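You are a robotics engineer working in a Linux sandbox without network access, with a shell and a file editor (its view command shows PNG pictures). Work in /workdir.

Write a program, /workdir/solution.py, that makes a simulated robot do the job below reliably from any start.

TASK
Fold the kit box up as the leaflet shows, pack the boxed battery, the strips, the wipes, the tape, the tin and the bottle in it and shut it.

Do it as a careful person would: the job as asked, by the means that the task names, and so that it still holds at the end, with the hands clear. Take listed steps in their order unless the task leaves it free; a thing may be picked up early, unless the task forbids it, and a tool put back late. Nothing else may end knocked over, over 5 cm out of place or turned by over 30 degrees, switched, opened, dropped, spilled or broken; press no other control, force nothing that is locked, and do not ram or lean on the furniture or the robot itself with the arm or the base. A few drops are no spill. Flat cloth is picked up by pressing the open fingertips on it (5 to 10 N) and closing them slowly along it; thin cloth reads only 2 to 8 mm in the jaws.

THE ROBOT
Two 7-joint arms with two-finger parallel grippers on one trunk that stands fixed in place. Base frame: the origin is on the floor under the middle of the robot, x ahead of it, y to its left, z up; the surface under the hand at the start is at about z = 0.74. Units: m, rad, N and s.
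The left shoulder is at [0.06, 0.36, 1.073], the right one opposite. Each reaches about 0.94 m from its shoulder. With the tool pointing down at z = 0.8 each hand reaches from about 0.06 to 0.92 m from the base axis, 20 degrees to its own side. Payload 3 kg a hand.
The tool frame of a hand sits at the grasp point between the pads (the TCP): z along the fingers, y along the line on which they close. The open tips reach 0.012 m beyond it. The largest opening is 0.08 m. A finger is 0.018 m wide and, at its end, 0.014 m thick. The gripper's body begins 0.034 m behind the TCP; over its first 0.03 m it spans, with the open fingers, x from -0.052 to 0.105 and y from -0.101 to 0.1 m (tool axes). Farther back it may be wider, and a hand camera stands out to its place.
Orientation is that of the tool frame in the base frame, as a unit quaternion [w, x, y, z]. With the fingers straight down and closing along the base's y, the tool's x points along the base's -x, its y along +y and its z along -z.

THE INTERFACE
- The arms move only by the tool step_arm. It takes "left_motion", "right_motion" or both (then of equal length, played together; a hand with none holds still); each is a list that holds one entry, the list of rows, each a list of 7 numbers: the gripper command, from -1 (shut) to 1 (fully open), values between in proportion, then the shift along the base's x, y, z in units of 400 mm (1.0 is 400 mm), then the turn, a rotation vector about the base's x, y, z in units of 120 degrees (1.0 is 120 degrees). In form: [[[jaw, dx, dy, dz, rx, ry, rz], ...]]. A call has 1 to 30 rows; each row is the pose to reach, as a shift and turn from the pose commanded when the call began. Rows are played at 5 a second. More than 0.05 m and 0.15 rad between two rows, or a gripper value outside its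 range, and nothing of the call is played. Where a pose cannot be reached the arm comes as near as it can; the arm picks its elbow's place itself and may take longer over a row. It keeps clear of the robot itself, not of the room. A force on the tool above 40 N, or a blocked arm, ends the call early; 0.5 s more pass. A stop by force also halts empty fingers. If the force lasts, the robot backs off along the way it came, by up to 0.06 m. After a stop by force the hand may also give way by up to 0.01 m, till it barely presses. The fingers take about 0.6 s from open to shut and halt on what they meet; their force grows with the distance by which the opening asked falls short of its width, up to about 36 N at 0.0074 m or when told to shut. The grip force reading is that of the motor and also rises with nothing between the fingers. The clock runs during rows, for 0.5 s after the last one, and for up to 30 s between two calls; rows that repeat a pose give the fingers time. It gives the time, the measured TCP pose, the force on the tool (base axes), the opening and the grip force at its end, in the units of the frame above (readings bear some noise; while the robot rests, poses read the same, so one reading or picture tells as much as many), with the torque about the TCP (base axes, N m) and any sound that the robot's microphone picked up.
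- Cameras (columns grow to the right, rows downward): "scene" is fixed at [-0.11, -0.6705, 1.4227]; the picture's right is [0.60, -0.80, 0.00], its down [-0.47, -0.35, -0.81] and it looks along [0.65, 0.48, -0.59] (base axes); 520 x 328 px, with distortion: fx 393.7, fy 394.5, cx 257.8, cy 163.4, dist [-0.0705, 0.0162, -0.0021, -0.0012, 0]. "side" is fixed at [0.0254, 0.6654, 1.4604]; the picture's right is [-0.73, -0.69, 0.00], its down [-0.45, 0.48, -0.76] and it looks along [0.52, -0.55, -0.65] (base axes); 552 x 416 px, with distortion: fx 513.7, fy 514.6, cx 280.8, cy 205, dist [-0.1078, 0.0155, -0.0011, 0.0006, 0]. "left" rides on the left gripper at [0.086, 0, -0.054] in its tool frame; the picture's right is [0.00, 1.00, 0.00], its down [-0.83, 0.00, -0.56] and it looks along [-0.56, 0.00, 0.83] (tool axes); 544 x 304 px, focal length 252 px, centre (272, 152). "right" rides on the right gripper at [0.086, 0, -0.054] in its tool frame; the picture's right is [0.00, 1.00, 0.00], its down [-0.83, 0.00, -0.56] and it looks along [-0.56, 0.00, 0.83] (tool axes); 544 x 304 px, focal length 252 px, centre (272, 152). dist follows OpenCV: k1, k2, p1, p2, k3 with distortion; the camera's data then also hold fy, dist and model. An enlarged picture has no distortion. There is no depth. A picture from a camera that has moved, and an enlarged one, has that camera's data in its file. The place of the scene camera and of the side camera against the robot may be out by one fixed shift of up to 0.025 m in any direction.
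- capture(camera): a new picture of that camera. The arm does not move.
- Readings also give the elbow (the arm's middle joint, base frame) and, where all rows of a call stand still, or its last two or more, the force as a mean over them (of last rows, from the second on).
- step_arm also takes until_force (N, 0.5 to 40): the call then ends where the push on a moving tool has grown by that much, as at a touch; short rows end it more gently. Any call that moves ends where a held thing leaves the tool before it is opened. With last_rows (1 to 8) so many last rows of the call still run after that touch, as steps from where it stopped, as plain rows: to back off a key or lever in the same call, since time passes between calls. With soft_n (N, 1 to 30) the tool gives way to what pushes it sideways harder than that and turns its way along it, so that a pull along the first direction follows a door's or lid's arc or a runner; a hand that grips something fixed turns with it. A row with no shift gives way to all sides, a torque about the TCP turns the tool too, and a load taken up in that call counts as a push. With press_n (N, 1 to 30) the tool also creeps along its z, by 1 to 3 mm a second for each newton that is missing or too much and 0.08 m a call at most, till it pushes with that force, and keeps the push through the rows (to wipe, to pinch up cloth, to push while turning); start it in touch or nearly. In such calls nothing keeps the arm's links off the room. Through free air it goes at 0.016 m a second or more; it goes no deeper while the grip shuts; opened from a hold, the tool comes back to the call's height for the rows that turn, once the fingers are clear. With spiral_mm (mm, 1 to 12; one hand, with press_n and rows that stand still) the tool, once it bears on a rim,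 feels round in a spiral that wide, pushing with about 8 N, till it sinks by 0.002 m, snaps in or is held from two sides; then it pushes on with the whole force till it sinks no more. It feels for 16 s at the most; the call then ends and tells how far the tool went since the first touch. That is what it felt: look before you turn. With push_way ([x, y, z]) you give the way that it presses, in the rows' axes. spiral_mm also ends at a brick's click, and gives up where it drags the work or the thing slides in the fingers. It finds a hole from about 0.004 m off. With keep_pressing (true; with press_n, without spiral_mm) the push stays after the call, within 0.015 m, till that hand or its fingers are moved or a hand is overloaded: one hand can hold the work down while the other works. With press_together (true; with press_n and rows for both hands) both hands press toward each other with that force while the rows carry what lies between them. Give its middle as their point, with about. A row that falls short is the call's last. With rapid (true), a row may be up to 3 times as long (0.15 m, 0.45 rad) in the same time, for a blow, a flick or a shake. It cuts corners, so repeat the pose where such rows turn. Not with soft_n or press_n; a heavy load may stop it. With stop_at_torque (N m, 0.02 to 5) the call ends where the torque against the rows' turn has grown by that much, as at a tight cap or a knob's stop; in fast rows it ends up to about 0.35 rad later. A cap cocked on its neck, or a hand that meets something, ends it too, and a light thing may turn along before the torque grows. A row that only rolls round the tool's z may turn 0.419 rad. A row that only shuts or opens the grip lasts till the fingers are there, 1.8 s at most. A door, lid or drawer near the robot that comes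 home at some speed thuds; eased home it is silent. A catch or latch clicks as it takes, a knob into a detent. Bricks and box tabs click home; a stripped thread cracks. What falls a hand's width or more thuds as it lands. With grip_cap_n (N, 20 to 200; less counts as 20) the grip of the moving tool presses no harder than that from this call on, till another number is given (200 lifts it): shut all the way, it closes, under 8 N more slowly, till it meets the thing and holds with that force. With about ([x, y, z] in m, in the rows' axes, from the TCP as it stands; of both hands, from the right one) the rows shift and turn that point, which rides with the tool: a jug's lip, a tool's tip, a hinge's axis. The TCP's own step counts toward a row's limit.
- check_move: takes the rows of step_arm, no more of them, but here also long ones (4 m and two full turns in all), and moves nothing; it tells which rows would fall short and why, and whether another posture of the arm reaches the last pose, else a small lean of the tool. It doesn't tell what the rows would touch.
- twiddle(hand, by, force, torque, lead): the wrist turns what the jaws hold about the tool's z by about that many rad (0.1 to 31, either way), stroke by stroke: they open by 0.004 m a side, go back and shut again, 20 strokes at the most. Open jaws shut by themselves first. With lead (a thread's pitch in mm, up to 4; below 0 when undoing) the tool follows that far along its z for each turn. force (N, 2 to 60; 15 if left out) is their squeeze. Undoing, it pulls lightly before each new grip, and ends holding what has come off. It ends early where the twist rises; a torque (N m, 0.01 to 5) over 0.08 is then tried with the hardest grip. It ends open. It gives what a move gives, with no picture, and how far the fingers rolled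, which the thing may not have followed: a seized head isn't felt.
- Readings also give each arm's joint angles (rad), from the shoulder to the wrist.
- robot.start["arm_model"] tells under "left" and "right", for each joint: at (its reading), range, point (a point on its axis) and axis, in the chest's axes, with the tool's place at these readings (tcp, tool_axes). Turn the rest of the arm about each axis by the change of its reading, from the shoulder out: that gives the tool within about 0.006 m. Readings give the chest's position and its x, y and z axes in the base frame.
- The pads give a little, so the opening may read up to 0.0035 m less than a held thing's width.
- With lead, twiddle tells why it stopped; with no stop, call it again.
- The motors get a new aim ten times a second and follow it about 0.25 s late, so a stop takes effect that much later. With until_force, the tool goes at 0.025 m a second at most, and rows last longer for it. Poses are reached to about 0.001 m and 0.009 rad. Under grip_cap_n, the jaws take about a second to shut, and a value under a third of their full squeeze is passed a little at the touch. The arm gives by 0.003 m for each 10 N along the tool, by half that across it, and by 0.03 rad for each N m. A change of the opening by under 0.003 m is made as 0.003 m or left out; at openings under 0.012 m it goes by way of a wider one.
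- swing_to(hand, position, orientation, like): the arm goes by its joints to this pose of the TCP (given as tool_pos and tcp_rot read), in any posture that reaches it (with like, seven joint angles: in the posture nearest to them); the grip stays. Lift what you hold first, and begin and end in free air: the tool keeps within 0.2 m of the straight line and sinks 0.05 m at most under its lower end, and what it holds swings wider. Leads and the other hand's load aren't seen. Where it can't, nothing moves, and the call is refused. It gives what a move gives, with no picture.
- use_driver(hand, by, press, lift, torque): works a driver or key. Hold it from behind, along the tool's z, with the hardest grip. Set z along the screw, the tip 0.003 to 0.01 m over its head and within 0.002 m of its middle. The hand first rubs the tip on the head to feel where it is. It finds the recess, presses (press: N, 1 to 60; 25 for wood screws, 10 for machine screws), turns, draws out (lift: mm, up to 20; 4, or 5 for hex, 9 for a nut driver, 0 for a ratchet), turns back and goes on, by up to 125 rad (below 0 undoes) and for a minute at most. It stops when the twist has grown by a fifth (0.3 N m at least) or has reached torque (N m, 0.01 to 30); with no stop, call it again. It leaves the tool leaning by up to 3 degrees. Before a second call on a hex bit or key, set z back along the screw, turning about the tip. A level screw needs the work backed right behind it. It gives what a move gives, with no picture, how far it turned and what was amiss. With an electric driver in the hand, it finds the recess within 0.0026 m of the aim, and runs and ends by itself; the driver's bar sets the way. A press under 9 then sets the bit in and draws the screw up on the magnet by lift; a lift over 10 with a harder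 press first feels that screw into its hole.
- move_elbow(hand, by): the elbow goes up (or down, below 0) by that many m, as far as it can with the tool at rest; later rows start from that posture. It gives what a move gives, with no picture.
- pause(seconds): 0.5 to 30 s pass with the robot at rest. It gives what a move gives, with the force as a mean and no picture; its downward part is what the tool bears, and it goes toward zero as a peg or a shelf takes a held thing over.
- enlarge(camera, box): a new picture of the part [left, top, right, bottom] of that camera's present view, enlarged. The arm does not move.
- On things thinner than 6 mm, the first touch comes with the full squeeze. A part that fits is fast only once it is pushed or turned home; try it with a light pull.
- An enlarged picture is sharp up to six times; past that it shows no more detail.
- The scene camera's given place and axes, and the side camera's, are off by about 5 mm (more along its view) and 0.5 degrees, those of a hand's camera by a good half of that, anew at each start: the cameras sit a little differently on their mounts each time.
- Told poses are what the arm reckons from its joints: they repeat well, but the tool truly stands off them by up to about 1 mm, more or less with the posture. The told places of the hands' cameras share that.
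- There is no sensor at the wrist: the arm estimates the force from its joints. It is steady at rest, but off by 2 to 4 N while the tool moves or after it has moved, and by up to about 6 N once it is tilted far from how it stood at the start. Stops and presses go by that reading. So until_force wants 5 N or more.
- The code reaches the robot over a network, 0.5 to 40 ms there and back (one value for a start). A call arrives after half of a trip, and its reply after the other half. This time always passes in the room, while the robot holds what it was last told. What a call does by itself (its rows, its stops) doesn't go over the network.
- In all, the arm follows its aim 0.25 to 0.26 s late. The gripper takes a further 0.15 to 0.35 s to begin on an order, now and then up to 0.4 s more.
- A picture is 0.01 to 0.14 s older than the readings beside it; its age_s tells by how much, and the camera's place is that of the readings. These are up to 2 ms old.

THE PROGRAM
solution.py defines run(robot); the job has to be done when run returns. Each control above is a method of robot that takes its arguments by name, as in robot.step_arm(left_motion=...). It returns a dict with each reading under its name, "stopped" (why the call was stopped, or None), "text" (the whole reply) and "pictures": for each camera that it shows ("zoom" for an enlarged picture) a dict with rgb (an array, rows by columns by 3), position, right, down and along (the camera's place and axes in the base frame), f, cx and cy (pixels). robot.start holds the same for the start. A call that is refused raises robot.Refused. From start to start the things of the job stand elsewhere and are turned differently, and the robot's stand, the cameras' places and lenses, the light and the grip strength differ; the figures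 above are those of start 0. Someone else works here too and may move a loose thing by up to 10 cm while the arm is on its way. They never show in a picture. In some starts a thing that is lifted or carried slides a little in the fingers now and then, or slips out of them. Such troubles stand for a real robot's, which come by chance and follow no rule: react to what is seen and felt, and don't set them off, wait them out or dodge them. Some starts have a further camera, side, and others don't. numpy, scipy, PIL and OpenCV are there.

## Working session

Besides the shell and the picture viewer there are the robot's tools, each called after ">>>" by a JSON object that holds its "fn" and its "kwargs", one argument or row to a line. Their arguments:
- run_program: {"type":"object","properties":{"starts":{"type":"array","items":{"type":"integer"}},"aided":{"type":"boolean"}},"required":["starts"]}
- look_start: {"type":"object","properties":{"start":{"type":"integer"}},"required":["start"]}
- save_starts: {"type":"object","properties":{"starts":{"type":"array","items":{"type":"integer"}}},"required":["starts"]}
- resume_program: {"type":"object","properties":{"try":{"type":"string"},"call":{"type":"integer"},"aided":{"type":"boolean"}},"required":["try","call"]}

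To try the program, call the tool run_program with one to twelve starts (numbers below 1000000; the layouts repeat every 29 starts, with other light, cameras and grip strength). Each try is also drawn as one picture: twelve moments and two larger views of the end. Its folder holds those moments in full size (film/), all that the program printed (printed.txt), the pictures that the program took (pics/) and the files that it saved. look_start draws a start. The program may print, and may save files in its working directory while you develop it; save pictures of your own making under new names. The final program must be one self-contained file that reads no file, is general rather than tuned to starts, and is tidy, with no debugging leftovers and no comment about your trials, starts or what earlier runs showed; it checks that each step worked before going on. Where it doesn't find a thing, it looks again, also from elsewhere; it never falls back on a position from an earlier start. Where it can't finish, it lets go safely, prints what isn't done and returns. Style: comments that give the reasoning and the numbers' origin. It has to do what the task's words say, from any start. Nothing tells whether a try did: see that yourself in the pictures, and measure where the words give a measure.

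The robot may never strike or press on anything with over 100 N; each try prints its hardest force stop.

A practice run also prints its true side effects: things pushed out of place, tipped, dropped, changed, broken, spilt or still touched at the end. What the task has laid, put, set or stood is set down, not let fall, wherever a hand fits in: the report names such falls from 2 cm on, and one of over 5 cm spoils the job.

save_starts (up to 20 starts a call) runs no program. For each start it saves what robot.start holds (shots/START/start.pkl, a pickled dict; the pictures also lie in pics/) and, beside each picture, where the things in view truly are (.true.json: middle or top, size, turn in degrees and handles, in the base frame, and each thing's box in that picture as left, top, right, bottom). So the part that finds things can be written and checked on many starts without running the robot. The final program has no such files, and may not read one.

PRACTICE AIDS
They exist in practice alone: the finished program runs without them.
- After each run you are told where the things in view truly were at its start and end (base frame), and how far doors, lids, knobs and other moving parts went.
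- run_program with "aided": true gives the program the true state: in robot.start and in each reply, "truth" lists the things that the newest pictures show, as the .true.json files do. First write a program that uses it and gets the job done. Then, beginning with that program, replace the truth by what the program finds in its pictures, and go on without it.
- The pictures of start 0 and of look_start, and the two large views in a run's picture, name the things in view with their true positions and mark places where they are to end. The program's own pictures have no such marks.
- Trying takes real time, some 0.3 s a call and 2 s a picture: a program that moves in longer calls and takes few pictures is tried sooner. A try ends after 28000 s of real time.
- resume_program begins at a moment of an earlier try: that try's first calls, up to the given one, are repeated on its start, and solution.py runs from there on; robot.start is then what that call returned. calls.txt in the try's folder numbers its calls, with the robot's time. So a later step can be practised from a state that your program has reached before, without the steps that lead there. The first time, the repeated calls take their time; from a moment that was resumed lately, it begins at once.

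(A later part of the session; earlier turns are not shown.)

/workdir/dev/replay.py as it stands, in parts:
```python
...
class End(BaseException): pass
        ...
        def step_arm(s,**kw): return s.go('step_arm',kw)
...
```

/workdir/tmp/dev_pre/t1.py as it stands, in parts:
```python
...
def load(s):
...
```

```bash
cd /workdir; python3 - <<'E'
import pickle,numpy as np
st=pickle.load(open('runs/090_start2007/states.pkl','rb'))
for n in list(range(228,240))+list(range(258,276))+[314,315,316,346,347,348]:
    l=st[n]['arms']['last']
    print(n,' | '.join(f"{np.round(l[h+'_tool_pos'],2).tolist()} {np.round(l[h+'_joint angles'],1).tolist()} e{np.round(l[h+'_elbow'],2).tolist()}" for h in('left','right')))
s=pickle.load(open('shots/6/start.pkl','rb')); print(s['arm_model'])
E
```

```text
228 [0.34, 0.23, 1.01] [0.4, -0.6, -0.0, 2.7, 0.1, 1.2, 0.3] e[-0.03, 0.41, 1.38] | [0.39, -0.24, 0.84] [0.5, -0.0, -0.2, 2.9, 0.7, 0.3, -0.2] e[0.12, -0.34, 1.39]
229 [0.34, 0.23, 1.01] [0.4, -0.6, -0.0, 2.7, 0.1, 1.2, 0.3] e[-0.03, 0.41, 1.38] | [0.31, -0.11, 1.01] [0.5, -0.5, 0.2, 2.7, 0.3, 1.1, 0.6] e[-0.0, -0.38, 1.39]
230 [0.34, 0.23, 1.01] [0.4, -0.6, -0.0, 2.7, 0.1, 1.2, 0.3] e[-0.03, 0.41, 1.38] | [0.31, -0.11, 1.01] [0.5, -0.5, 0.2, 2.7, 0.3, 1.1, 0.6] e[-0.0, -0.38, 1.39]
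231 [0.34, 0.23, 1.01] [0.4, -0.6, -0.0, 2.7, 0.1, 1.2, 0.3] e[-0.03, 0.41, 1.38] | [0.31, -0.11, 1.01] [0.5, -0.5, 0.2, 2.7, 0.3, 1.1, 0.6] e[-0.0, -0.38, 1.39]
232 [0.41, -0.08, 0.84] [0.5, 0.4, 0.4, 2.3, 0.8, 0.2, -1.5] e[0.21, 0.24, 1.33] | [0.4, -0.24, 0.84] [0.5, -0.0, -0.2, 2.9, -0.0, 0.3, -1.1] e[0.13, -0.34, 1.39]
233 [0.41, -0.08, 0.84] [0.5, 0.4, 0.4, 2.3, 0.8, 0.2, -1.5] e[0.21, 0.24, 1.33] | [0.4, -0.24, 0.84] [0.5, -0.0, -0.2, 2.9, -0.0, 0.3, -1.1] e[0.13, -0.34, 1.39]
234 [0.41, -0.08, 0.84] [0.5, 0.4, 0.4, 2.3, 0.8, 0.2, -1.5] e[0.21, 0.24, 1.33] | [0.4, -0.24, 0.84] [0.5, -0.0, -0.2, 2.9, -0.0, 0.3, -1.1] e[0.13, -0.34, 1.39]
235 [0.41, -0.08, 0.84] [0.5, 0.4, 0.4, 2.3, 0.8, 0.2, -1.5] e[0.21, 0.24, 1.33] | [0.4, -0.24, 0.84] [0.5, -0.0, -0.2, 2.9, -0.0, 0.3, -1.1] e[0.13, -0.34, 1.39]
236 [0.41, -0.08, 0.76] [0.4, 0.7, 0.5, 2.2, 0.8, 0.0, -1.7] e[0.27, 0.22, 1.28] | [0.39, -0.24, 0.84] [0.5, -0.0, -0.2, 2.9, -0.0, 0.3, -1.1] e[0.13, -0.34, 1.39]
237 [0.41, -0.08, 0.76] [0.4, 0.7, 0.5, 2.2, 0.8, 0.0, -1.7] e[0.27, 0.22, 1.27] | [0.39, -0.24, 0.84] [0.5, -0.0, -0.2, 2.9, -0.0, 0.3, -1.1] e[0.13, -0.34, 1.39]
238 [0.41, -0.08, 0.76] [0.4, 0.7, 0.5, 2.2, 0.8, 0.0, -1.7] e[0.28, 0.22, 1.27] | [0.39, -0.24, 0.84] [0.5, -0.0, -0.2, 2.9, -0.0, 0.3, -1.1] e[0.13, -0.34, 1.39]
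239 [0.41, -0.08, 0.76] [0.4, 0.7, 0.5, 2.2, 0.8, 0.0, -1.7] e[0.27, 0.22, 1.27] | [0.39, -0.24, 0.84] [0.5, -0.0, -0.2, 2.9, -0.0, 0.3, -1.1] e[0.13, -0.34, 1.39]
258 [0.41, -0.08, 0.84] [0.5, 0.4, 0.4, 2.3, 0.8, 0.2, -1.5] e[0.22, 0.24, 1.33] | [0.4, -0.23, 0.84] [0.2, -0.0, 0.1, 2.8, 0.0, 0.3, -1.1] e[0.13, -0.33, 1.39]
259 [0.34, 0.22, 1.01] [0.5, -0.6, -0.1, 2.7, 0.0, 1.2, 0.3] e[-0.03, 0.41, 1.38] | [0.4, -0.23, 0.84] [0.2, -0.0, 0.1, 2.8, 0.0, 0.3, -1.1] e[0.13, -0.33, 1.39]
260 [0.34, 0.22, 1.01] [0.5, -0.6, -0.1, 2.7, 0.0, 1.2, 0.3] e[-0.03, 0.41, 1.38] | [0.31, -0.11, 1.01] [0.3, -0.5, 0.4, 2.7, 0.4, 1.1, 0.5] e[-0.03, -0.35, 1.39]
261 [0.34, 0.22, 1.01] [0.5, -0.6, -0.1, 2.7, 0.0, 1.2, 0.3] e[-0.03, 0.41, 1.38] | [0.31, -0.11, 1.01] [0.3, -0.5, 0.4, 2.7, 0.4, 1.1, 0.5] e[-0.03, -0.35, 1.39]
262 [0.34, 0.22, 1.01] [0.5, -0.6, -0.1, 2.7, 0.0, 1.2, 0.3] e[-0.03, 0.41, 1.38] | [0.31, -0.11, 1.01] [0.3, -0.5, 0.4, 2.7, 0.4, 1.1, 0.5] e[-0.03, -0.35, 1.39]
263 [0.49, -0.12, 0.84] [0.5, 0.6, 0.3, 2.0, 0.4, 0.3, -1.2] e[0.26, 0.23, 1.3] | [0.25, -0.13, 0.84] [0.6, -0.2, 0.4, 3.0, 0.2, 0.3, -0.7] e[0.07, -0.32, 1.4]
264 [0.49, -0.12, 0.84] [0.5, 0.6, 0.3, 2.0, 0.4, 0.3, -1.2] e[0.26, 0.23, 1.3] | [0.25, -0.13, 0.84] [0.6, -0.2, 0.4, 3.0, 0.2, 0.3, -0.7] e[0.07, -0.32, 1.4]
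265 [0.49, -0.12, 0.84] [0.5, 0.6, 0.3, 2.0, 0.4, 0.3, -1.2] e[0.26, 0.23, 1.3] | [0.25, -0.13, 0.84] [0.6, -0.2, 0.4, 3.0, 0.2, 0.3, -0.7] e[0.07, -0.32, 1.4]
266 [0.49, -0.12, 0.84] [0.5, 0.6, 0.3, 2.0, 0.4, 0.3, -1.2] e[0.26, 0.22, 1.3] | [0.25, -0.13, 0.84] [0.6, -0.2, 0.4, 3.0, 0.2, 0.3, -0.7] e[0.07, -0.32, 1.4]
267 [0.49, -0.12, 0.76] [0.4, 0.8, 0.4, 2.0, 0.1, 0.2, -1.1] e[0.3, 0.22, 1.24] | [0.25, -0.13, 0.84] [0.6, -0.2, 0.4, 3.0, 0.2, 0.3, -0.7] e[0.07, -0.32, 1.4]
268 [0.49, -0.12, 0.76] [0.4, 0.8, 0.4, 2.0, 0.1, 0.2, -1.1] e[0.31, 0.22, 1.24] | [0.25, -0.13, 0.84] [0.6, -0.2, 0.4, 3.0, 0.2, 0.3, -0.7] e[0.07, -0.32, 1.4]
269 [0.49, -0.12, 0.76] [0.4, 0.8, 0.4, 2.0, 0.1, 0.2, -1.1] e[0.31, 0.22, 1.24] | [0.25, -0.13, 0.84] [0.6, -0.2, 0.4, 3.0, 0.2, 0.3, -0.7] e[0.07, -0.32, 1.4]
270 [0.49, -0.12, 0.76] [0.4, 0.8, 0.4, 2.0, 0.1, 0.2, -1.1] e[0.31, 0.22, 1.24] | [0.25, -0.13, 0.84] [0.6, -0.2, 0.4, 3.0, 0.2, 0.3, -0.7] e[0.07, -0.32, 1.4]
271 [0.49, -0.12, 0.76] [0.4, 0.8, 0.4, 2.0, 0.1, 0.2, -1.1] e[0.31, 0.22, 1.24] | [0.25, -0.13, 0.84] [0.6, -0.2, 0.4, 3.0, 0.2, 0.3, -0.7] e[0.07, -0.32, 1.4]
272 [0.49, -0.12, 0.76] [0.4, 0.8, 0.4, 2.0, 0.1, 0.2, -1.1] e[0.31, 0.22, 1.24] | [0.25, -0.13, 0.84] [0.6, -0.2, 0.4, 3.0, 0.2, 0.3, -0.7] e[0.07, -0.32, 1.4]
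273 [0.49, -0.12, 0.76] [0.4, 0.8, 0.4, 2.0, 0.1, 0.2, -1.1] e[0.31, 0.22, 1.24] | [0.25, -0.13, 0.84] [0.6, -0.1, 0.4, 3.0, 0.2, 0.3, -0.7] e[0.07, -0.32, 1.4]
274 [0.48, -0.12, 0.77] [0.4, 0.8, 0.5, 2.0, 0.0, 0.2, -1.0] e[0.3, 0.23, 1.25] | [0.25, -0.13, 0.84] [0.6, -0.1, 0.4, 3.0, 0.2, 0.3, -0.7] e[0.07, -0.32, 1.4]
275 [0.48, -0.12, 0.77] [0.4, 0.8, 0.5, 2.0, 0.0, 0.2, -1.0] e[0.3, 0.23, 1.25] | [0.25, -0.13, 0.87] [0.6, -0.3, 0.4, 3.0, 0.2, 0.5, -0.7] e[0.03, -0.34, 1.4]
314 [0.45, -0.05, 0.76] [0.4, 0.7, 0.4, 2.2, 0.6, 0.1, -1.5] e[0.28, 0.23, 1.27] | [0.21, -0.1, 0.75] [1.0, 0.3, -0.2, 2.9, -0.8, -0.1, 0.1] e[0.16, -0.22, 1.35]
315 [0.45, -0.05, 0.76] [0.4, 0.7, 0.4, 2.2, 0.6, 0.1, -1.5] e[0.28, 0.23, 1.27] | [0.23, -0.1, 0.78] [0.6, 0.2, 0.2, 2.9, -0.6, 0.1, -0.1] e[0.16, -0.27, 1.37]
316 [0.45, -0.05, 0.76] [0.4, 0.7, 0.4, 2.2, 0.6, 0.1, -1.5] e[0.28, 0.23, 1.27] | [0.27, -0.1, 0.78] [0.5, 0.2, 0.2, 2.8, -0.6, 0.1, -0.2] e[0.18, -0.27, 1.36]
346 [0.5, -0.06, 0.76] [0.4, 0.7, 0.3, 2.1, 0.5, 0.2, -1.5] e[0.29, 0.23, 1.26] | [0.26, -0.06, 0.84] [1.0, -0.0, 0.0, 2.9, -0.0, 0.3, -0.5] e[0.1, -0.3, 1.39]
347 [0.5, -0.06, 0.76] [0.4, 0.7, 0.3, 2.1, 0.5, 0.2, -1.5] e[0.29, 0.23, 1.26] | [0.26, -0.06, 0.84] [1.0, -0.0, 0.0, 2.9, -0.0, 0.3, -0.5] e[0.1, -0.3, 1.39]
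348 [0.5, -0.06, 0.76] [0.4, 0.7, 0.3, 2.1, 0.5, 0.2, -1.5] e[0.29, 0.23, 1.26] | [0.26, -0.06, 0.84] [1.0, -0.0, -0.0, 2.9, -0.0, 0.3, -0.5] e[0.1, -0.3, 1.39]
{'left': {'at': [0.13003, -0.01082, 0.04171, 2.34084, 0.00105, 0.81245, 0.17244], 'range': [[-2.86234, 2.86234], [-1.72788, 1.72788], [-2.86234, 2.86234], [0.10472, 3.03687], [-2.86234, 2.86234], [-0.57596, 3.12414], [-3.64774, 2.07694]], 'point': [[0.06, 0.36, 0.0], [0.06, 0.36, 0.0], [0.0566, 0.3604, 0.316], [0.1379, 0.3463, 0.3169], [0.4683, 0.2892, 0.1123], [0.4683, 0.2892, 0.1123], [0.5549, 0.2742, 0.0052]], 'axis': [[0.0, 0.0, -1.0], [0.1296, 0.9916, 0.0], [0.0107, -0.0014, -0.9999], [0.1708, 0.9853, 0.0004], [-0.7147, 0.1236, 0.6885], [0.1701, 0.9854, -0.0003], [0.001, 0.0001, 1.0]], 'slides': [False, False, False, False, False, False, False], 'tcp': [0.5548, 0.2742, -0.0948], 'tool_axes': [[-1.0, -0.0015, 0.001], [-0.0015, 1.0, -0.0001], [-0.001, -0.0001, -1.0]]}, 'right': {'at': [0.22567, 0.03491, 0.08412, 2.2143, -0.00367, 0.89291, 0.31154], 'range': [[-2.86234, 2.86234], [-1.72788, 1.72788], [-2.86234, 2.86234], [0.10472, 3.03687], [-2.86234, 2.86234], [-0.57596, 3.12414], [-3.64774, 2.07694]], 'point': [[0.06, -0.36, 0.0], [0.06, -0.36, 0.0], [0.0708, -0.3575, 0.3158], [0.1493, -0.3324, 0.3129], [0.4832, -0.2249, 0.1362], [0.4832, -0.2249, 0.1362], [0.5669, -0.1979, 0.0292]], 'axis': [[0.0, 0.0, 1.0], [-0.2238, 0.9746, 0.0], [0.0341, 0.0078, 0.9994], [-0.3049, 0.9524, 0.0029], [0.741, 0.2392, -0.6275], [-0.3071, 0.9517, 0.0001], [-0.0005, -0.0001, -1.0]], 'slides': [False, False, False, False, False, False, False], 'tcp': [0.5668, -0.1979, -0.0708], 'tool_axes': [[-1.0, -0.0006, 0.0005], [-0.0006, 1.0, -0.0001], [-0.0005, -0.0001, -1.0]]}}
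```

```bash
cd /workdir; paste <(sed -n 205,357p runs/089_start2007/calls.txt | awk '{printf "%s %s %s\n",$1,$2,substr($4,1,4)}' | paste -s -d'|' | fold -w 220); echo; sed -n 215,275p runs/090_start2007/calls.txt | awk '{printf "%s %s %s\n",$1,$2,substr($4,1,4)}' | paste -s -d'|' | fold -w 220; ls runs/089_start2007/pics | tail -50 | paste -s -d' '; cat dev/xc2.py
```

```text
205 368.1 step|206 369.7 step|207 371.6 step|208 372.7 step|209 373.8 step|210 375.0 step|211 375.0 capt|212 376.6 step|213 377.8 step|214 379.3 step|215 385.9 step|216 387.2 step|217 388.5 step|218 392.7 step|219 399.6 
step|220 400.4 step|221 403.1 step|222 405.4 step|223 408.8 step|224 410.9 step|225 412.3 step|226 413.6 step|227 414.6 step|228 415.7 step|229 417.6 step|230 419.8 step|231 419.8 capt|232 419.9 capt|233 425.2 step|234 4
25.3 capt|235 425.3 capt|236 426.7 step|237 428.3 step|238 430.1 step|239 431.2 step|240 432.3 step|241 433.4 step|242 433.5 capt|243 435.1 step|244 435.8 step|245 437.3 step|246 438.9 step|247 440.2 step|248 443.8 step|
249 447.1 step|250 447.1 capt|251 447.2 capt|252 452.3 step|253 452.4 capt|254 452.4 capt|255 453.9 step|256 455.4 step|257 457.3 step|258 458.4 step|259 459.6 step|260 460.7 step|261 460.8 capt|262 462.4 step|263 463.3 
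step|264 464.9 step|265 466.0 step|266 467.3 step|267 468.5 step|268 469.8 step|269 471.1 step|270 472.5 step|271 478.2 step|272 479.4 step|273 480.5 step|274 485.1 step|275 486.6 step|276 488.2 step|277 489.5 step|278 4
93.1 step|279 496.4 step|280 496.4 capt|281 496.5 capt|282 501.6 step|283 501.6 capt|284 501.7 capt|285 503.1 step|286 504.7 step|287 506.6 step|288 507.8 step|289 508.9 step|290 510.1 step|291 510.1 capt|292 511.6 step|
293 513.1 step|294 517.2 step|295 519.0 step|296 520.5 step|297 522.1 step|298 523.4 step|299 527.0 step|300 530.3 step|301 530.3 capt|302 530.4 capt|303 535.3 step|304 535.4 capt|305 535.4 capt|306 536.9 step|307 538.4 
step|308 540.0 step|309 541.1 step|310 542.3 step|311 543.4 step|312 543.5 capt|313 544.9 step|314 546.4 step|315 549.2 step|316 551.5 step|317 553.0 step|318 554.6 step|319 557.1 step|320 557.8 step|321 559.4 step|322 5
61.5 step|323 562.7 step|324 566.4 step|325 569.8 step|326 569.8 capt|327 569.9 capt|328 573.1 step|329 574.6 swin|330 578.2 step|331 578.2 capt|332 578.3 capt|333 579.8 step|334 582.3 step|335 585.4 step|336 586.8 step|
337 588.1 step|338 591.4 step|339 593.2 step|340 593.2 capt|341 593.3 capt|342 598.2 step|343 598.2 capt|344 598.3 capt|345 599.7 step|346 601.3 step|347 602.9 step|348 604.0 step|349 605.2 step|350 606.3 step|351 606.4 
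capt|352 607.8 step|353 609.1 step|354 611.1 step|355 612.6 step|356 614.1 step|357 616.3 step

215 387.0 step|216 388.3 step|217 389.7 step|218 393.8 step|219 400.2 step|220 402.9 step|221 405.2 step|222 408.6 step|223 410.7 step|224 412.1 step|225 413.6 step|226 414.5 step|227 415.7 step|228 417.6 step|229 419.7 
step|230 419.8 capt|231 419.8 capt|232 425.0 step|233 425.0 capt|234 425.1 capt|235 426.5 step|236 428.0 step|237 429.8 step|238 430.9 step|239 432.1 step|240 433.2 step|241 433.2 capt|242 434.8 step|243 435.8 step|244 4
37.3 step|245 438.6 step|246 439.9 step|247 441.0 step|248 442.4 step|249 443.7 step|250 445.1 step|251 450.8 step|252 451.9 step|253 453.3 step|254 458.0 step|255 460.4 step|256 466.9 paus|257 468.4 step|258 469.9 step|
259 473.5 step|260 476.8 step|261 476.8 capt|262 476.9 capt|263 481.8 step|264 481.9 capt|265 481.9 capt|266 483.3 step|267 485.3 step|268 487.1 step|269 488.2 step|270 489.3 step|271 490.5 step|272 490.5 capt|273 491.3 
step|274 492.8 step|275 494.4 step
282_right.json 282_right.png 291_left.json 291_left.png 292_right.json 292_right.png 294_left.json 294_left.png 295_right.json 295_right.png 303_right.json 303_right.png 323_left.json 323_left.png 324_right.json 324_right.png 326_left.json 326_left.png 327_right.json 327_right.png 334_right.json 334_right.png 345_left.json 345_left.png 346_right.json 346_right.png 348_left.json 348_left.png 349_right.json 349_right.png 357_right.json 357_right.png 372_left.json 372_left.png 373_right.json 373_right.png 377_left.json 377_left.png 378_right.json 378_right.png 386_left.json 386_left.png 387_right.json 387_right.png 389_left.json 389_left.png 390_right.json 390_right.png 398_right.json 398_right.png
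def run(robot):
    P={h:tool_pose(robot.start,h) for h in HANDS}
    def first(h,rows):
        t=robot.check_move(**{h+'_motion':[rows]})['text']
        m=re.search(r'row ([\d, ]+) \(row \d+: ([^;(]*)',t)
        return (int(m[1].split(',')[0])-1,m[2]) if m else (None,'')
    for h,s in (('right',-1),('left',1)):
      for x,y in ((310,120),(350,40),(450,0),(450,-70),(650,0),(400,400),(750,400)):
        p=np.array([x,s*y,790.]); o=''
        for d in (1,-1):
            angles=[d*a for a in list(range(0,80,20))+list(range(80,280,8))][:29]
            rows=[[0,*(p-P[h][0])/400,0,0,a/120] for a in angles]
            k,why=first(h,rows)
            o+=f" | {'ok' if k is None else round(angles[k]+180-bearing(p[:2]-SHOULDERS[h])-(135 if s>0 else 225))} {why[:14]}"
        log(h,x,y,o)
    h='right'
    for b in (40,0):
      for lean in (0,12):
        o=''
        for z in (0,30,60,90,130,180,260,330):
            rs=np.arange(340,100,-10); R=attitude(180+b,lean,b)
            rows=[[0,*(np.r_[SHOULDERS[h]+r*heading(b)[:2],740+z]-R@TIP-P[h][0])/400,*Rotation.from_matrix(R@P[h][1].T).as_rotvec()/(120*DEG)] for r in rs]
            k,why=first(h,rows); o+=f" z{z}:{None if k is None else rs[k]}({why[6:10]})"
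        log(b,lean,o)
```

```bash
cd /workdir; cat > solution.py <<'E'
import numpy as np
def run(robot):
    def p(r):
        print(r['clock'], r['stopped'])
        for h in ('left','right'):
            print('  ',h,r[h+'_tool_pos'],r[h+'_joint angles'],r[h+'_wrist_force'],r[h+'_ft_torque'],r[h+'_elbow'])
    p(robot.start)
    for k in range(5):
        r=robot.step_arm(right_motion=[[[-1,0,0,0.01*(k%2*2-1)*-1,0,0,0]]*8]); p(r)
        if r['stopped']: print(r['text'][:900])
E
```

```text
(no output)
```

>>> {"fn": "resume_program", "kwargs": {
  "try": "089_start2007",
  "call": 243
}}

```text
start 2007: the program ran to its end; ended at 446 s after 5 calls; force stops 1, the hardest at 40 N; side effects: kitbox lid is still touched; picture: runs/091_start2007/film.png
truly, at the start (base frame, m): kit box middle [0.384, 0.058, 0.741], turned -173.0 degrees; boxed battery middle [0.395, 0.381, 0.748], turned 59.0 degrees; kit box inside top [0.385, 0.056, 0.743], turned -173.0 degrees; strips middle [0.531, -0.32, 0.748], turned -177.0 degrees; wipes middle [0.555, 0.391, 0.749], turned -144.0 degrees; tape middle [0.284, -0.386, 0.75], turned -44.0 degrees; tin middle [0.615, 0.3, 0.749], turned -176.0 degrees; bottle middle [0.575, -0.405, 0.749], turned -44.0 degrees; box leaflet middle [0.721, -0.103, 0.873], turned -97.0 degrees; kit box left front ear middle [0.502, 0.187, 0.741], turned to -0.0 degrees (shut 90.0, open 0.0); kit box left lid wing middle [0.531, -0.153, 0.741], turned to 0.0 degrees (shut 90.0, open 0.0); kit box left side middle [0.515, 0.073, 0.741], turned to 0.0 degrees (shut 90.0, open 0.0); kit box wall top middle [0.368, 0.2, 0.741], turned to -0.0 degrees (shut 90.0, open 0.0); kit box inner wall middle [0.365, 0.227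, 0.741], turned to -0.0 degrees (shut 90.0, open 0.0); kit box front wall middle [0.371, 0.172, 0.741], turned to -0.0 degrees (shut 90.0, open 0.0); kit box lid flap middle [0.422, -0.268, 0.741], turned to 0.0 degrees (shut 90.0, open 0.0)
truly, at the end (base frame, m): kit box middle [0.426, 0.104, 0.741], turned 174.0 degrees; boxed battery middle [0.395, 0.381, 0.748], turned 59.0 degrees; kit box inside top [0.425, 0.102, 0.743], turned 174.0 degrees; strips middle [0.531, -0.32, 0.748], turned -177.0 degrees; wipes middle [0.555, 0.391, 0.749], turned -144.0 degrees; tape middle [0.284, -0.386, 0.75], turned -44.0 degrees; tin middle [0.615, 0.3, 0.749], turned -176.0 degrees; bottle middle [0.575, -0.405, 0.749], turned -44.0 degrees; kit box lid middle [0.404, -0.119, 0.741], turned to 0.1 degrees (shut 90.0, open 0.0); kit box lid flap middle [0.393, -0.223, 0.742], turned to 0.1 degrees (shut 90.0, open 0.0); kit box back wall middle [0.414, -0.01, 0.741], turned to -0.1 degrees (shut 90.0, open 0.0); kit box right lid wing middle [0.282, -0.11, 0.742], turned to 0.2 degrees (shut 90.0, open 0.0); kit box left lid wing middle [0.524, -0.134, 0.742], turned to 0.2 degrees (shut 90.0, open 0.0); kit box left back ear middle [0.495, 0.01, 0.767], turned to 87.8 degrees (shut 90.0, open 0.0); kit box right back ear middle [0.339, 0.025, 0.767], turned to 88.4 degrees (shut 90.0, open 0.0); kit box right side middle [0.319, 0.114, 0.767], turned to 89.2 degrees (shut 90.0, open 0.0)
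truly, parts that move: kit box left front ear turns from 90 (shut) to 0 (open) degrees: -0 at the start, -22.3 to 150.6 on the way, 89.6 at the end; kit box left lid wing turns from 90 (shut) to 0 (open) degrees: 0 at the start, 0 to 0.2 on the way, 0.2 at the end; kit box left side turns from 90 (shut) to 0 (open) degrees: 0 at the start, 0 to 144.2 on the way, 89.2 at the end; kit box wall top turns from 90 (shut) to 0 (open) degrees: -0 at the start, -0.3 to 97.8 on the way, 90.3 at the end; kit box inner wall turns from 90 (shut) to 0 (open) degrees: -0 at the start, -3 to 102.6 on the way, 88.9 at the end; kit box front wall turns from 90 (shut) to 0 (open) degrees: -0 at the start, -0.6 to 91.2 on the way, 89.4 at the end; kit box lid flap turns from 90 (shut) to 0 (open) degrees: 0 at the start, 0 to 0.1 on the way, 0.1 at the end; kit box lid turns from 90 (shut) to 0 (open) degrees: 0 at the start, -0.1 to 0.2 on the way, 0.1 at the end
435.1 None
   left [0.4071, -0.0852, 0.7573] [0.52, 0.661, 0.436, 2.19, 0.976, 0.061, -1.805] [0.4, 4.6, 27.7] [0.17, -0.22, 0.15] [0.2621, 0.2039, 1.277]
   right [0.391, -0.2428, 0.7827] [0.508, 0.216, -0.101, 2.836, 0.267, 0.091, -1.328] [-1.5, -0.5, 3.7] [-0.03, -0.24, -0.08] [0.193, -0.295, 1.364]
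437.2 None
   left [0.4071, -0.0852, 0.7573] [0.52, 0.661, 0.436, 2.19, 0.976, 0.061, -1.803] [0.5, 5.3, 27.6] [0.16, -0.24, 0.16] [0.2621, 0.2039, 1.277]
   right [0.3906, -0.2426, 0.7863] [0.522, 0.201, -0.117, 2.841, 0.255, 0.103, -1.318] [-0.6, 0.9, 2.3] [-0.19, -0.08, -0.1] [0.189, -0.2972, 1.366]
439.4 None
   left [0.4071, -0.0852, 0.7573] [0.52, 0.661, 0.436, 2.19, 0.976, 0.061, -1.805] [0.6, 5.1, 27.7] [0.18, -0.23, 0.14] [0.2621, 0.2039, 1.277]
   right [0.391, -0.2428, 0.7825] [0.506, 0.216, -0.099, 2.836, 0.265, 0.091, -1.328] [0.7, 0.7, 3.1] [-0.21, 0.16, -0.07] [0.1929, -0.295, 1.3639]
441.5 None
   left [0.4071, -0.0852, 0.7573] [0.52, 0.661, 0.436, 2.19, 0.976, 0.061, -1.805] [0.4, 5.1, 27.8] [0.17, -0.25, 0.16] [0.2621, 0.2039, 1.277]
   right [0.3905, -0.2429, 0.7864] [0.52, 0.199, -0.117, 2.841, 0.253, 0.103, -1.316] [0.6, 0.4, 2.9] [-0.12, 0.18, -0.04] [0.1889, -0.2971, 1.3659]
443.6 None
   left [0.4071, -0.0853, 0.7573] [0.52, 0.661, 0.436, 2.19, 0.976, 0.061, -1.803] [0.6, 5.2, 27.7] [0.16, -0.23, 0.16] [0.2621, 0.2039, 1.277]
   right [0.3912, -0.2429, 0.7824] [0.504, 0.216, -0.098, 2.834, 0.265, 0.091, -1.326] [0.6, 1.7, 2.0] [-0.21, 0.21, 0.02] [0.1939, -0.2949, 1.364]
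445.8 None
   left [0.4071, -0.0853, 0.7573] [0.52, 0.661, 0.436, 2.19, 0.976, 0.061, -1.805] [0.5, 5.2, 27.8] [0.14, -0.24, 0.15] [0.2621, 0.2039, 1.277]
   right [0.3906, -0.2428, 0.7859] [0.518, 0.201, -0.115, 2.84, 0.253, 0.101, -1.316] [-0.7, -0.2, 2.0] [-0.04, 0.1, -0.02] [0.1891, -0.2969, 1.3661]
```

```bash
cd /workdir; cat > solution.py <<'E'
import numpy as np
def run(robot):
    def p(r):
        print(r['clock'], r['stopped'])
        for h in ('left','right'):
            print('  ',h,r[h+'_tool_pos'],r[h+'_joint angles'],r[h+'_wrist_force'],r[h+'_elbow'])
    for dz in (-23,23,-23,23):
        r=robot.step_arm(right_motion=[[[-1,0,0,dz*k/400,0,0,0] for k in (.5,1)]]); p(r)
        if r['stopped']: print(r['text'][:700]); break
    for ax in ((0,1,0),(1,0,0),(0,0,1)):
        print(ax,robot.check_move(right_motion=[[[-1,*[a*4*k/400 for a in ax],0,0,0] for k in range(1,31)]])['text'][:400])
E
```

```text
(no output)
```

>>> {"fn": "resume_program", "kwargs": {
  "try": "089_start2007",
  "call": 243
}}

```text
start 2007: the program ran to its end; ended at 436 s after 4 calls; force stops 0; side effects: kitbox lid is still touched; picture: runs/092_start2007/film.png
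truly, at the start (base frame, m): kit box middle [0.384, 0.058, 0.741], turned -173.0 degrees; boxed battery middle [0.395, 0.381, 0.748], turned 59.0 degrees; kit box inside top [0.385, 0.056, 0.743], turned -173.0 degrees; strips middle [0.531, -0.32, 0.748], turned -177.0 degrees; wipes middle [0.555, 0.391, 0.749], turned -144.0 degrees; tape middle [0.284, -0.386, 0.75], turned -44.0 degrees; tin middle [0.615, 0.3, 0.749], turned -176.0 degrees; bottle middle [0.575, -0.405, 0.749], turned -44.0 degrees; box leaflet middle [0.721, -0.103, 0.873], turned -97.0 degrees; kit box left front ear middle [0.502, 0.187, 0.741], turned to -0.0 degrees (shut 90.0, open 0.0); kit box left lid wing middle [0.531, -0.153, 0.741], turned to 0.0 degrees (shut 90.0, open 0.0); kit box left side middle [0.515, 0.073, 0.741], turned to 0.0 degrees (shut 90.0, open 0.0); kit box wall top middle [0.368, 0.2, 0.741], turned to -0.0 degrees (shut 90.0, open 0.0); kit box inner wall middle [0.365, 0.227, 0.741], turned to -0.0 degrees (shut 90.0, open 0.0); kit box front wall middle [0.371, 0.172, 0.741], turned to -0.0 degrees (shut 90.0, open 0.0); kit box lid flap middle [0.422, -0.268, 0.741], turned to 0.0 degrees (shut 90.0, open 0.0)
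truly, at the end (base frame, m): kit box middle [0.426, 0.104, 0.741], turned 174.0 degrees; boxed battery middle [0.395, 0.381, 0.748], turned 59.0 degrees; kit box inside top [0.425, 0.102, 0.743], turned 174.0 degrees; strips middle [0.531, -0.32, 0.748], turned -177.0 degrees; wipes middle [0.555, 0.391, 0.749], turned -144.0 degrees; tape middle [0.284, -0.386, 0.75], turned -44.0 degrees; tin middle [0.615, 0.3, 0.749], turned -176.0 degrees; bottle middle [0.575, -0.405, 0.749], turned -44.0 degrees; kit box lid middle [0.404, -0.119, 0.741], turned to 0.1 degrees (shut 90.0, open 0.0); kit box lid flap middle [0.393, -0.223, 0.742], turned to 0.1 degrees (shut 90.0, open 0.0); kit box back wall middle [0.414, -0.01, 0.741], turned to -0.1 degrees (shut 90.0, open 0.0); kit box right lid wing middle [0.282, -0.11, 0.742], turned to 0.2 degrees (shut 90.0, open 0.0); kit box left lid wing middle [0.524, -0.134, 0.742], turned to 0.2 degrees (shut 90.0, open 0.0); kit box left back ear middle [0.495, 0.01, 0.767], turned to 87.8 degrees (shut 90.0, open 0.0); kit box right back ear middle [0.339, 0.025, 0.767], turned to 88.4 degrees (shut 90.0, open 0.0); kit box right side middle [0.319, 0.114, 0.767], turned to 89.2 degrees (shut 90.0, open 0.0)
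truly, parts that move: kit box left front ear turns from 90 (shut) to 0 (open) degrees: -0 at the start, -0 to -0 on the way, -0 at the end; kit box left lid wing turns from 90 (shut) to 0 (open) degrees: 0 at the start, 0 to 0.2 on the way, 0.2 at the end; kit box left side turns from 90 (shut) to 0 (open) degrees: 0 at the start, 0 to 0 on the way, 0 at the end; kit box wall top turns from 90 (shut) to 0 (open) degrees: -0 at the start, -0 to -0 on the way, -0 at the end; kit box inner wall turns from 90 (shut) to 0 (open) degrees: -0 at the start, -0 to -0 on the way, -0 at the end; kit box front wall turns from 90 (shut) to 0 (open) degrees: -0 at the start, -0 to -0 on the way, -0 at the end; kit box lid flap turns from 90 (shut) to 0 (open) degrees: 0 at the start, 0 to 0.1 on the way, 0.1 at the end; kit box lid turns from 90 (shut) to 0 (open) degrees: 0.1 at the start, 0.1 to 0.1 on the way, 0.1 at the end
435.8 stopped in row 1 (left hand): the arm was blocked (hand on something outside); the commanded pose is now the measured one
   left [0.4071, -0.0852, 0.7573] [0.52, 0.661, 0.436, 2.19, 0.976, 0.061, -1.805] [1.3, 5.3, 27.0] [0.2621, 0.2039, 1.277]
   right [0.3907, -0.2427, 0.7829] [0.508, 0.215, -0.101, 2.836, 0.265, 0.091, -1.326] [0.6, -0.2, 1.3] [0.193, -0.295, 1.364]
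clock: 435.8
left_tool_pos: [0.4071, -0.0852, 0.7573]
left_tcp_rot: [0.147, 0.724, 0.656, -0.157]
left_wrist_force: [1.3, 5.3, 27.0]
left_still pressing with: 27
left_ft_torque: [0.17, -0.24, 0.13]
left_opening: 0.0
left_finger_force: 30.3
left_joint angles: [0.52, 0.661, 0.436, 2.19, 0.976, 0.061, -1.805]
left_elbow: [0.2621, 0.2039, 1.277]
right_tool_pos: [0.3907, -0.2427, 0.7829]
right_tcp_rot: [0.002, -0.671, 0.741, 0.001]
right_wrist_force: [0.6, -0.2, 1.3]
right_ft_torque: [-0.06, 0.11, -0.12]
right_opening: 0.0
right_finger_force: 30.1
right_joint angles: [0.508, 0.215, -0.101, 2.836, 0.265, 0.091, -1.326]
right_elbow: [0.193, -0.295, 1.364]
right joints allow a turn about the tool's 
(0, 1, 0) right hand would fall short: row 20, 21, 22, 23, 24, 25, 26, 27, 28, 29, 30 (row 20: the arm would meet the other arm; short by 0.004 m and 0.0 rad; no clear posture reaches the last pose from here; it does with the tool turned by [0.017, 0.262, 0.0] rad about the base axes)
(1, 0, 0) every row is in reach
(0, 0, 1) every row is in reach
```

```bash
cd /workdir; cat > solution.py <<'E'
import numpy as np
def run(robot):
    def p(r):
        print(r['clock'], (r['stopped'] or '')[:40], r.get('left_still pressing with'), r['left_tool_pos'],r['left_joint angles'][4:],r['left_wrist_force'],r['right_tool_pos'])
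    z=0.7827
    for goal in (0.76,0.76,0.76,0.783,0.76,0.783,0.76,0.783,0.76):
        dz=(goal-z)*1000
        r=robot.step_arm(right_motion=[[[-1,0,0,dz*k/400,0,0,0] for k in (.5,1)]]); p(r); z=r['right_tool_pos'][2]
    for n in range(3):
        r=robot.step_arm(right_motion=[[[-1,0,0,a/400,0,0,0] for a in [5,10,15,20,15,10,5,0]*3]]); p(r)
E
```

```text
(no output)
```

>>> {"fn": "resume_program", "kwargs": {
  "try": "089_start2007",
  "call": 243
}}

```text
start 2007: the program ran to its end; ended at 458 s after 12 calls; force stops 0; side effects: kitbox lid is still touched; picture: runs/093_start2007/film.png
truly, at the start (base frame, m): kit box middle [0.384, 0.058, 0.741], turned -173.0 degrees; boxed battery middle [0.395, 0.381, 0.748], turned 59.0 degrees; kit box inside top [0.385, 0.056, 0.743], turned -173.0 degrees; strips middle [0.531, -0.32, 0.748], turned -177.0 degrees; wipes middle [0.555, 0.391, 0.749], turned -144.0 degrees; tape middle [0.284, -0.386, 0.75], turned -44.0 degrees; tin middle [0.615, 0.3, 0.749], turned -176.0 degrees; bottle middle [0.575, -0.405, 0.749], turned -44.0 degrees; box leaflet middle [0.721, -0.103, 0.873], turned -97.0 degrees; kit box left front ear middle [0.502, 0.187, 0.741], turned to -0.0 degrees (shut 90.0, open 0.0); kit box left lid wing middle [0.531, -0.153, 0.741], turned to 0.0 degrees (shut 90.0, open 0.0); kit box left side middle [0.515, 0.073, 0.741], turned to 0.0 degrees (shut 90.0, open 0.0); kit box wall top middle [0.368, 0.2, 0.741], turned to -0.0 degrees (shut 90.0, open 0.0); kit box inner wall middle [0.365, 0.227, 0.741], turned to -0.0 degrees (shut 90.0, open 0.0); kit box front wall middle [0.371, 0.172, 0.741], turned to -0.0 degrees (shut 90.0, open 0.0); kit box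 lid flap middle [0.422, -0.268, 0.741], turned to 0.0 degrees (shut 90.0, open 0.0)
truly, at the end (base frame, m): kit box middle [0.425, 0.104, 0.741], turned 174.0 degrees; boxed battery middle [0.395, 0.381, 0.748], turned 59.0 degrees; kit box inside top [0.425, 0.102, 0.743], turned 174.0 degrees; strips middle [0.531, -0.32, 0.748], turned -177.0 degrees; wipes middle [0.555, 0.391, 0.749], turned -144.0 degrees; tape middle [0.284, -0.386, 0.75], turned -44.0 degrees; tin middle [0.615, 0.3, 0.749], turned -176.0 degrees; bottle middle [0.575, -0.405, 0.749], turned -44.0 degrees; kit box lid middle [0.404, -0.119, 0.741], turned to 0.1 degrees (shut 90.0, open 0.0); kit box lid flap middle [0.393, -0.223, 0.742], turned to 0.1 degrees (shut 90.0, open 0.0); kit box back wall middle [0.414, -0.01, 0.741], turned to -0.1 degrees (shut 90.0, open 0.0); kit box right lid wing middle [0.282, -0.11, 0.742], turned to 0.2 degrees (shut 90.0, open 0.0); kit box left lid wing middle [0.524, -0.134, 0.742], turned to 0.2 degrees (shut 90.0, open 0.0); kit box left back ear middle [0.495, 0.009, 0.767], turned to 87.8 degrees (shut 90.0, open 0.0); kit box right back ear middle [0.339, 0.025, 0.767], turned to 88.4 degrees (shut 90.0, open 0.0); kit box right side middle [0.319, 0.114, 0.767], turned to 89.2 degrees (shut 90.0, open 0.0)
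truly, parts that move: kit box left front ear turns from 90 (shut) to 0 (open) degrees: -0 at the start, -0 to -0 on the way, -0 at the end; kit box left lid wing turns from 90 (shut) to 0 (open) degrees: 0 at the start, 0 to 0.2 on the way, 0.2 at the end; kit box left side turns from 90 (shut) to 0 (open) degrees: 0 at the start, 0 to 0 on the way, 0 at the end; kit box wall top turns from 90 (shut) to 0 (open) degrees: -0 at the start, -0 to -0 on the way, -0 at the end; kit box inner wall turns from 90 (shut) to 0 (open) degrees: -0 at the start, -0 to -0 on the way, -0 at the end; kit box front wall turns from 90 (shut) to 0 (open) degrees: -0 at the start, -0 to -0 on the way, -0 at the end; kit box lid flap turns from 90 (shut) to 0 (open) degrees: 0 at the start, 0 to 0.1 on the way, 0.1 at the end; kit box lid turns from 90 (shut) to 0 (open) degrees: 0.1 at the start, 0.1 to 0.1 on the way, 0.1 at the end
435.8 stopped in row 1 (left hand): the arm wa 27 [0.4071, -0.0852, 0.7573] [0.976, 0.061, -1.805] [1.3, 5.3, 27.0] [0.3907, -0.2427, 0.7829]
436.6 stopped in row 2 (right hand): the arm w 27 [0.4071, -0.0852, 0.7573] [0.976, 0.061, -1.805] [1.6, 5.4, 26.8] [0.3906, -0.2428, 0.7818]
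437.3 stopped in row 1 (left hand): the arm wa 27 [0.4071, -0.0852, 0.7573] [0.976, 0.061, -1.805] [0.9, 5.3, 27.2] [0.3905, -0.2426, 0.782]
438.2  27 [0.4071, -0.0852, 0.7573] [0.976, 0.061, -1.803] [0.6, 4.9, 27.4] [0.3904, -0.2425, 0.7831]
439.0 stopped in row 2 (left hand): the arm wa 27 [0.4071, -0.0852, 0.7573] [0.976, 0.061, -1.805] [1.4, 5.1, 26.7] [0.3904, -0.2426, 0.7826]
439.9  27 [0.4071, -0.0852, 0.7573] [0.976, 0.061, -1.805] [0.0, 5.0, 28.3] [0.3905, -0.2426, 0.7827]
440.7 stopped in row 2 (left hand): the arm wa 27 [0.4071, -0.0852, 0.7573] [0.976, 0.061, -1.805] [2.1, 4.9, 27.2] [0.3902, -0.2426, 0.7828]
441.6  27 [0.4071, -0.0853, 0.7573] [0.976, 0.063, -1.803] [0.7, 4.5, 26.5] [0.3904, -0.2425, 0.7829]
442.4 stopped in row 2 (left hand): the arm wa 27 [0.4071, -0.0853, 0.7573] [0.976, 0.061, -1.803] [3.1, 5.0, 25.1] [0.39, -0.2425, 0.783]
447.7  27 [0.407, -0.0853, 0.7573] [0.974, 0.061, -1.803] [1.4, 4.8, 26.3] [0.39, -0.2427, 0.7831]
453.1  27 [0.407, -0.0853, 0.7573] [0.974, 0.061, -1.803] [1.1, 4.9, 27.4] [0.3899, -0.2424, 0.7832]
458.4  27 [0.407, -0.0853, 0.7573] [0.974, 0.061, -1.803] [1.5, 4.7, 26.2] [0.3902, -0.2424, 0.783]
```

```bash
cd /workdir; cat > dev/fk.py <<'E'
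import pickle,numpy as np
from scipy.spatial.transform import Rotation as Ro
M=pickle.load(open('/workdir/shots/6/start.pkl','rb'))['arm_model']
def fk(h,q):
    m=M[h]; P=np.array(m['point']+[m['tcp']],float); A=np.array(m['axis'],float); T=np.array(m['tool_axes'],float)
    for k in range(7):
        R=Ro.from_rotvec(A[k]/np.linalg.norm(A[k])*(q[k]-m['at'][k])).as_matrix()
        P[k+1:]=(P[k+1:]-P[k])@R.T+P[k]; A[k+1:]=A[k+1:]@R.T; T=T@R.T
    return (P+[0,0,1.0729])*1000,A,T
def segs(h,q):
    P,A,T=fk(h,q); z=T[2]; y=T[1]; tcp=P[7]; w7=tcp-207*z; a5=(P[4]-P[3]); a5=A[4]*np.sign(A[4]@a5)
    return dict(upper=(P[0],P[2]),elbow=(P[3]-A[3]*60,P[3]+A[3]*60),fore=(P[4]-a5*384,P[4]-a5*60),l5=(P[4]-A[5]*0,P[4]+A[5]*80*(1 if h=='left' else 1)),l5m=(P[4],P[4]-A[5]*80),l6=(P[4],w7),l7=(w7-z*50,tcp-110*z),hand=(tcp-70*z-70*y,tcp-70*z+70*y))
def sd(a,b):
    t=np.linspace(0,1,25)[:,None]; p=a[0]+(a[1]-a[0])*t; q=b[0]+(b[1]-b[0])*t
    return np.linalg.norm(p[:,None]-q[None],axis=2).min()
def near(ql,qr,n=5):
    L,R=segs('left',ql),segs('right',qr)
    return sorted((round(sd(L[a],R[b])),a,b) for a in L for b in R)[:n]
if __name__=='__main__':
    ql=[0.52,0.661,0.436,2.19,0.976,0.061,-1.805]; qr=[0.508,0.216,-0.101,2.836,0.267,0.091,-1.328]
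    print(fk('left',ql)[0].round(),fk('right',qr)[0].round()); print('089 flap',near(ql,qr,8))
    st=pickle.load(open('/workdir/runs/090_start2007/states.pkl','rb'))
    for n in (243,244,246,251,254,255,272,273,305,312,315,316,348,379):
        l=st[n]['arms']['last']; print(n,near(l['left_joint angles'],l['right_joint angles'],6),np.round(l['left_joint angles'],2).tolist())
E
python3 dev/fk.py; sed -n 243,255p runs/090_start2007/calls.txt >/dev/null
```

```text
[[  60.  360. 1073.]
 [  60.  360. 1073.]
 [ 228.  264. 1322.]
 [ 262.  204. 1276.]
 [ 328.   -9.  953.]
 [ 328.   -9.  953.]
 [ 411.  -43.  848.]
 [ 407.  -85.  757.]] [[  60. -360. 1073.]
 [  60. -360. 1073.]
 [ 119. -327. 1382.]
 [ 193. -295. 1364.]
 [ 304. -256.  989.]
 [ 304. -256.  989.]
 [ 391. -243.  882.]
 [ 391. -243.  782.]]
089 flap [(107, 'l5m', 'l5'), (169, 'l5m', 'l6'), (171, 'l5m', 'l7'), (176, 'l5', 'l5'), (176, 'l6', 'l5'), (179, 'l5m', 'l5m'), (191, 'hand', 'hand'), (192, 'l5m', 'fore')]
243 [(114, 'l5m', 'l5'), (179, 'l5m', 'l6'), (181, 'l5m', 'l7'), (183, 'l5', 'l5'), (183, 'l6', 'l5'), (185, 'hand', 'hand')] [0.43, 0.68, 0.51, 2.22, 0.82, 0.02, -1.69]
244 [(115, 'l5m', 'l5'), (180, 'l5m', 'l6'), (182, 'l5m', 'l7'), (184, 'l5', 'l5'), (184, 'l6', 'l5'), (187, 'hand', 'hand')] [0.43, 0.68, 0.51, 2.22, 0.82, 0.02, -1.69]
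246 [(126, 'l5m', 'l5'), (193, 'l5m', 'l6'), (194, 'l5', 'l5'), (194, 'l6', 'l5'), (195, 'l5m', 'l7'), (200, 'l5m', 'l5m')] [0.43, 0.68, 0.51, 2.22, 0.82, 0.02, -1.69]
251 [(118, 'l5m', 'l5'), (180, 'l5m', 'l6'), (182, 'l5m', 'l7'), (190, 'hand', 'hand'), (191, 'l5', 'l5'), (191, 'l5m', 'l5m')] [0.43, 0.68, 0.51, 2.22, 0.82, 0.02, -1.69]
254 [(112, 'l5m', 'l5'), (172, 'l5m', 'l6'), (174, 'l5m', 'l7'), (180, 'hand', 'hand'), (183, 'l5m', 'l5m'), (185, 'l5', 'l5')] [0.43, 0.68, 0.51, 2.22, 0.82, 0.02, -1.69]
255 [(110, 'l5m', 'l5'), (140, 'l5m', 'l6'), (140, 'l5m', 'l7'), (141, 'hand', 'hand'), (153, 'hand', 'l7'), (156, 'l7', 'hand')] [0.43, 0.68, 0.51, 2.22, 0.82, 0.02, -1.69]
272 [(102, 'l5m', 'hand'), (139, 'l5m', 'l7'), (142, 'hand', 'hand'), (163, 'l5m', 'l6'), (167, 'l5', 'hand'), (167, 'l6', 'hand')] [0.39, 0.8, 0.43, 1.98, 0.1, 0.17, -1.1]
273 [(104, 'l5m', 'hand'), (138, 'l5m', 'l7'), (139, 'hand', 'hand'), (160, 'l5m', 'l6'), (167, 'l5', 'hand'), (167, 'l6', 'hand')] [0.39, 0.8, 0.43, 1.98, 0.1, 0.17, -1.1]
305 [(124, 'hand', 'hand'), (133, 'l5m', 'l5m'), (158, 'l5m', 'l6'), (158, 'l5m', 'l7'), (172, 'l5m', 'hand'), (186, 'l5', 'hand')] [0.39, 0.67, 0.44, 2.22, 0.57, 0.05, -1.48]
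312 [(105, 'hand', 'hand'), (135, 'l5m', 'l6'), (135, 'l5m', 'l7'), (138, 'l5m', 'l5m'), (151, 'l5m', 'hand'), (168, 'l5', 'hand')] [0.39, 0.67, 0.44, 2.22, 0.57, 0.05, -1.48]
315 [(117, 'hand', 'hand'), (138, 'l5m', 'l6'), (138, 'l5m', 'l7'), (149, 'l5m', 'hand'), (166, 'l5m', 'l5m'), (177, 'l7', 'hand')] [0.39, 0.67, 0.44, 2.22, 0.57, 0.05, -1.48]
316 [(93, 'hand', 'hand'), (103, 'l5m', 'l6'), (103, 'l5m', 'l7'), (144, 'l5m', 'hand'), (144, 'l7', 'hand'), (150, 'hand', 'l7')] [0.39, 0.67, 0.44, 2.22, 0.57, 0.05, -1.48]
348 [(103, 'l5m', 'hand'), (139, 'l5', 'hand'), (139, 'l6', 'hand'), (143, 'hand', 'hand'), (146, 'l5m', 'l7'), (164, 'l5m', 'l6')] [0.41, 0.71, 0.35, 2.07, 0.5, 0.2, -1.51]
379 [(105, 'l5m', 'hand'), (127, 'l5', 'hand'), (127, 'l6', 'hand'), (133, 'hand', 'hand'), (138, 'l5m', 'l7'), (150, 'l5m', 'l6')] [0.64, 0.68, 0.26, 2.1, 0.82, 0.14, -1.6]
```

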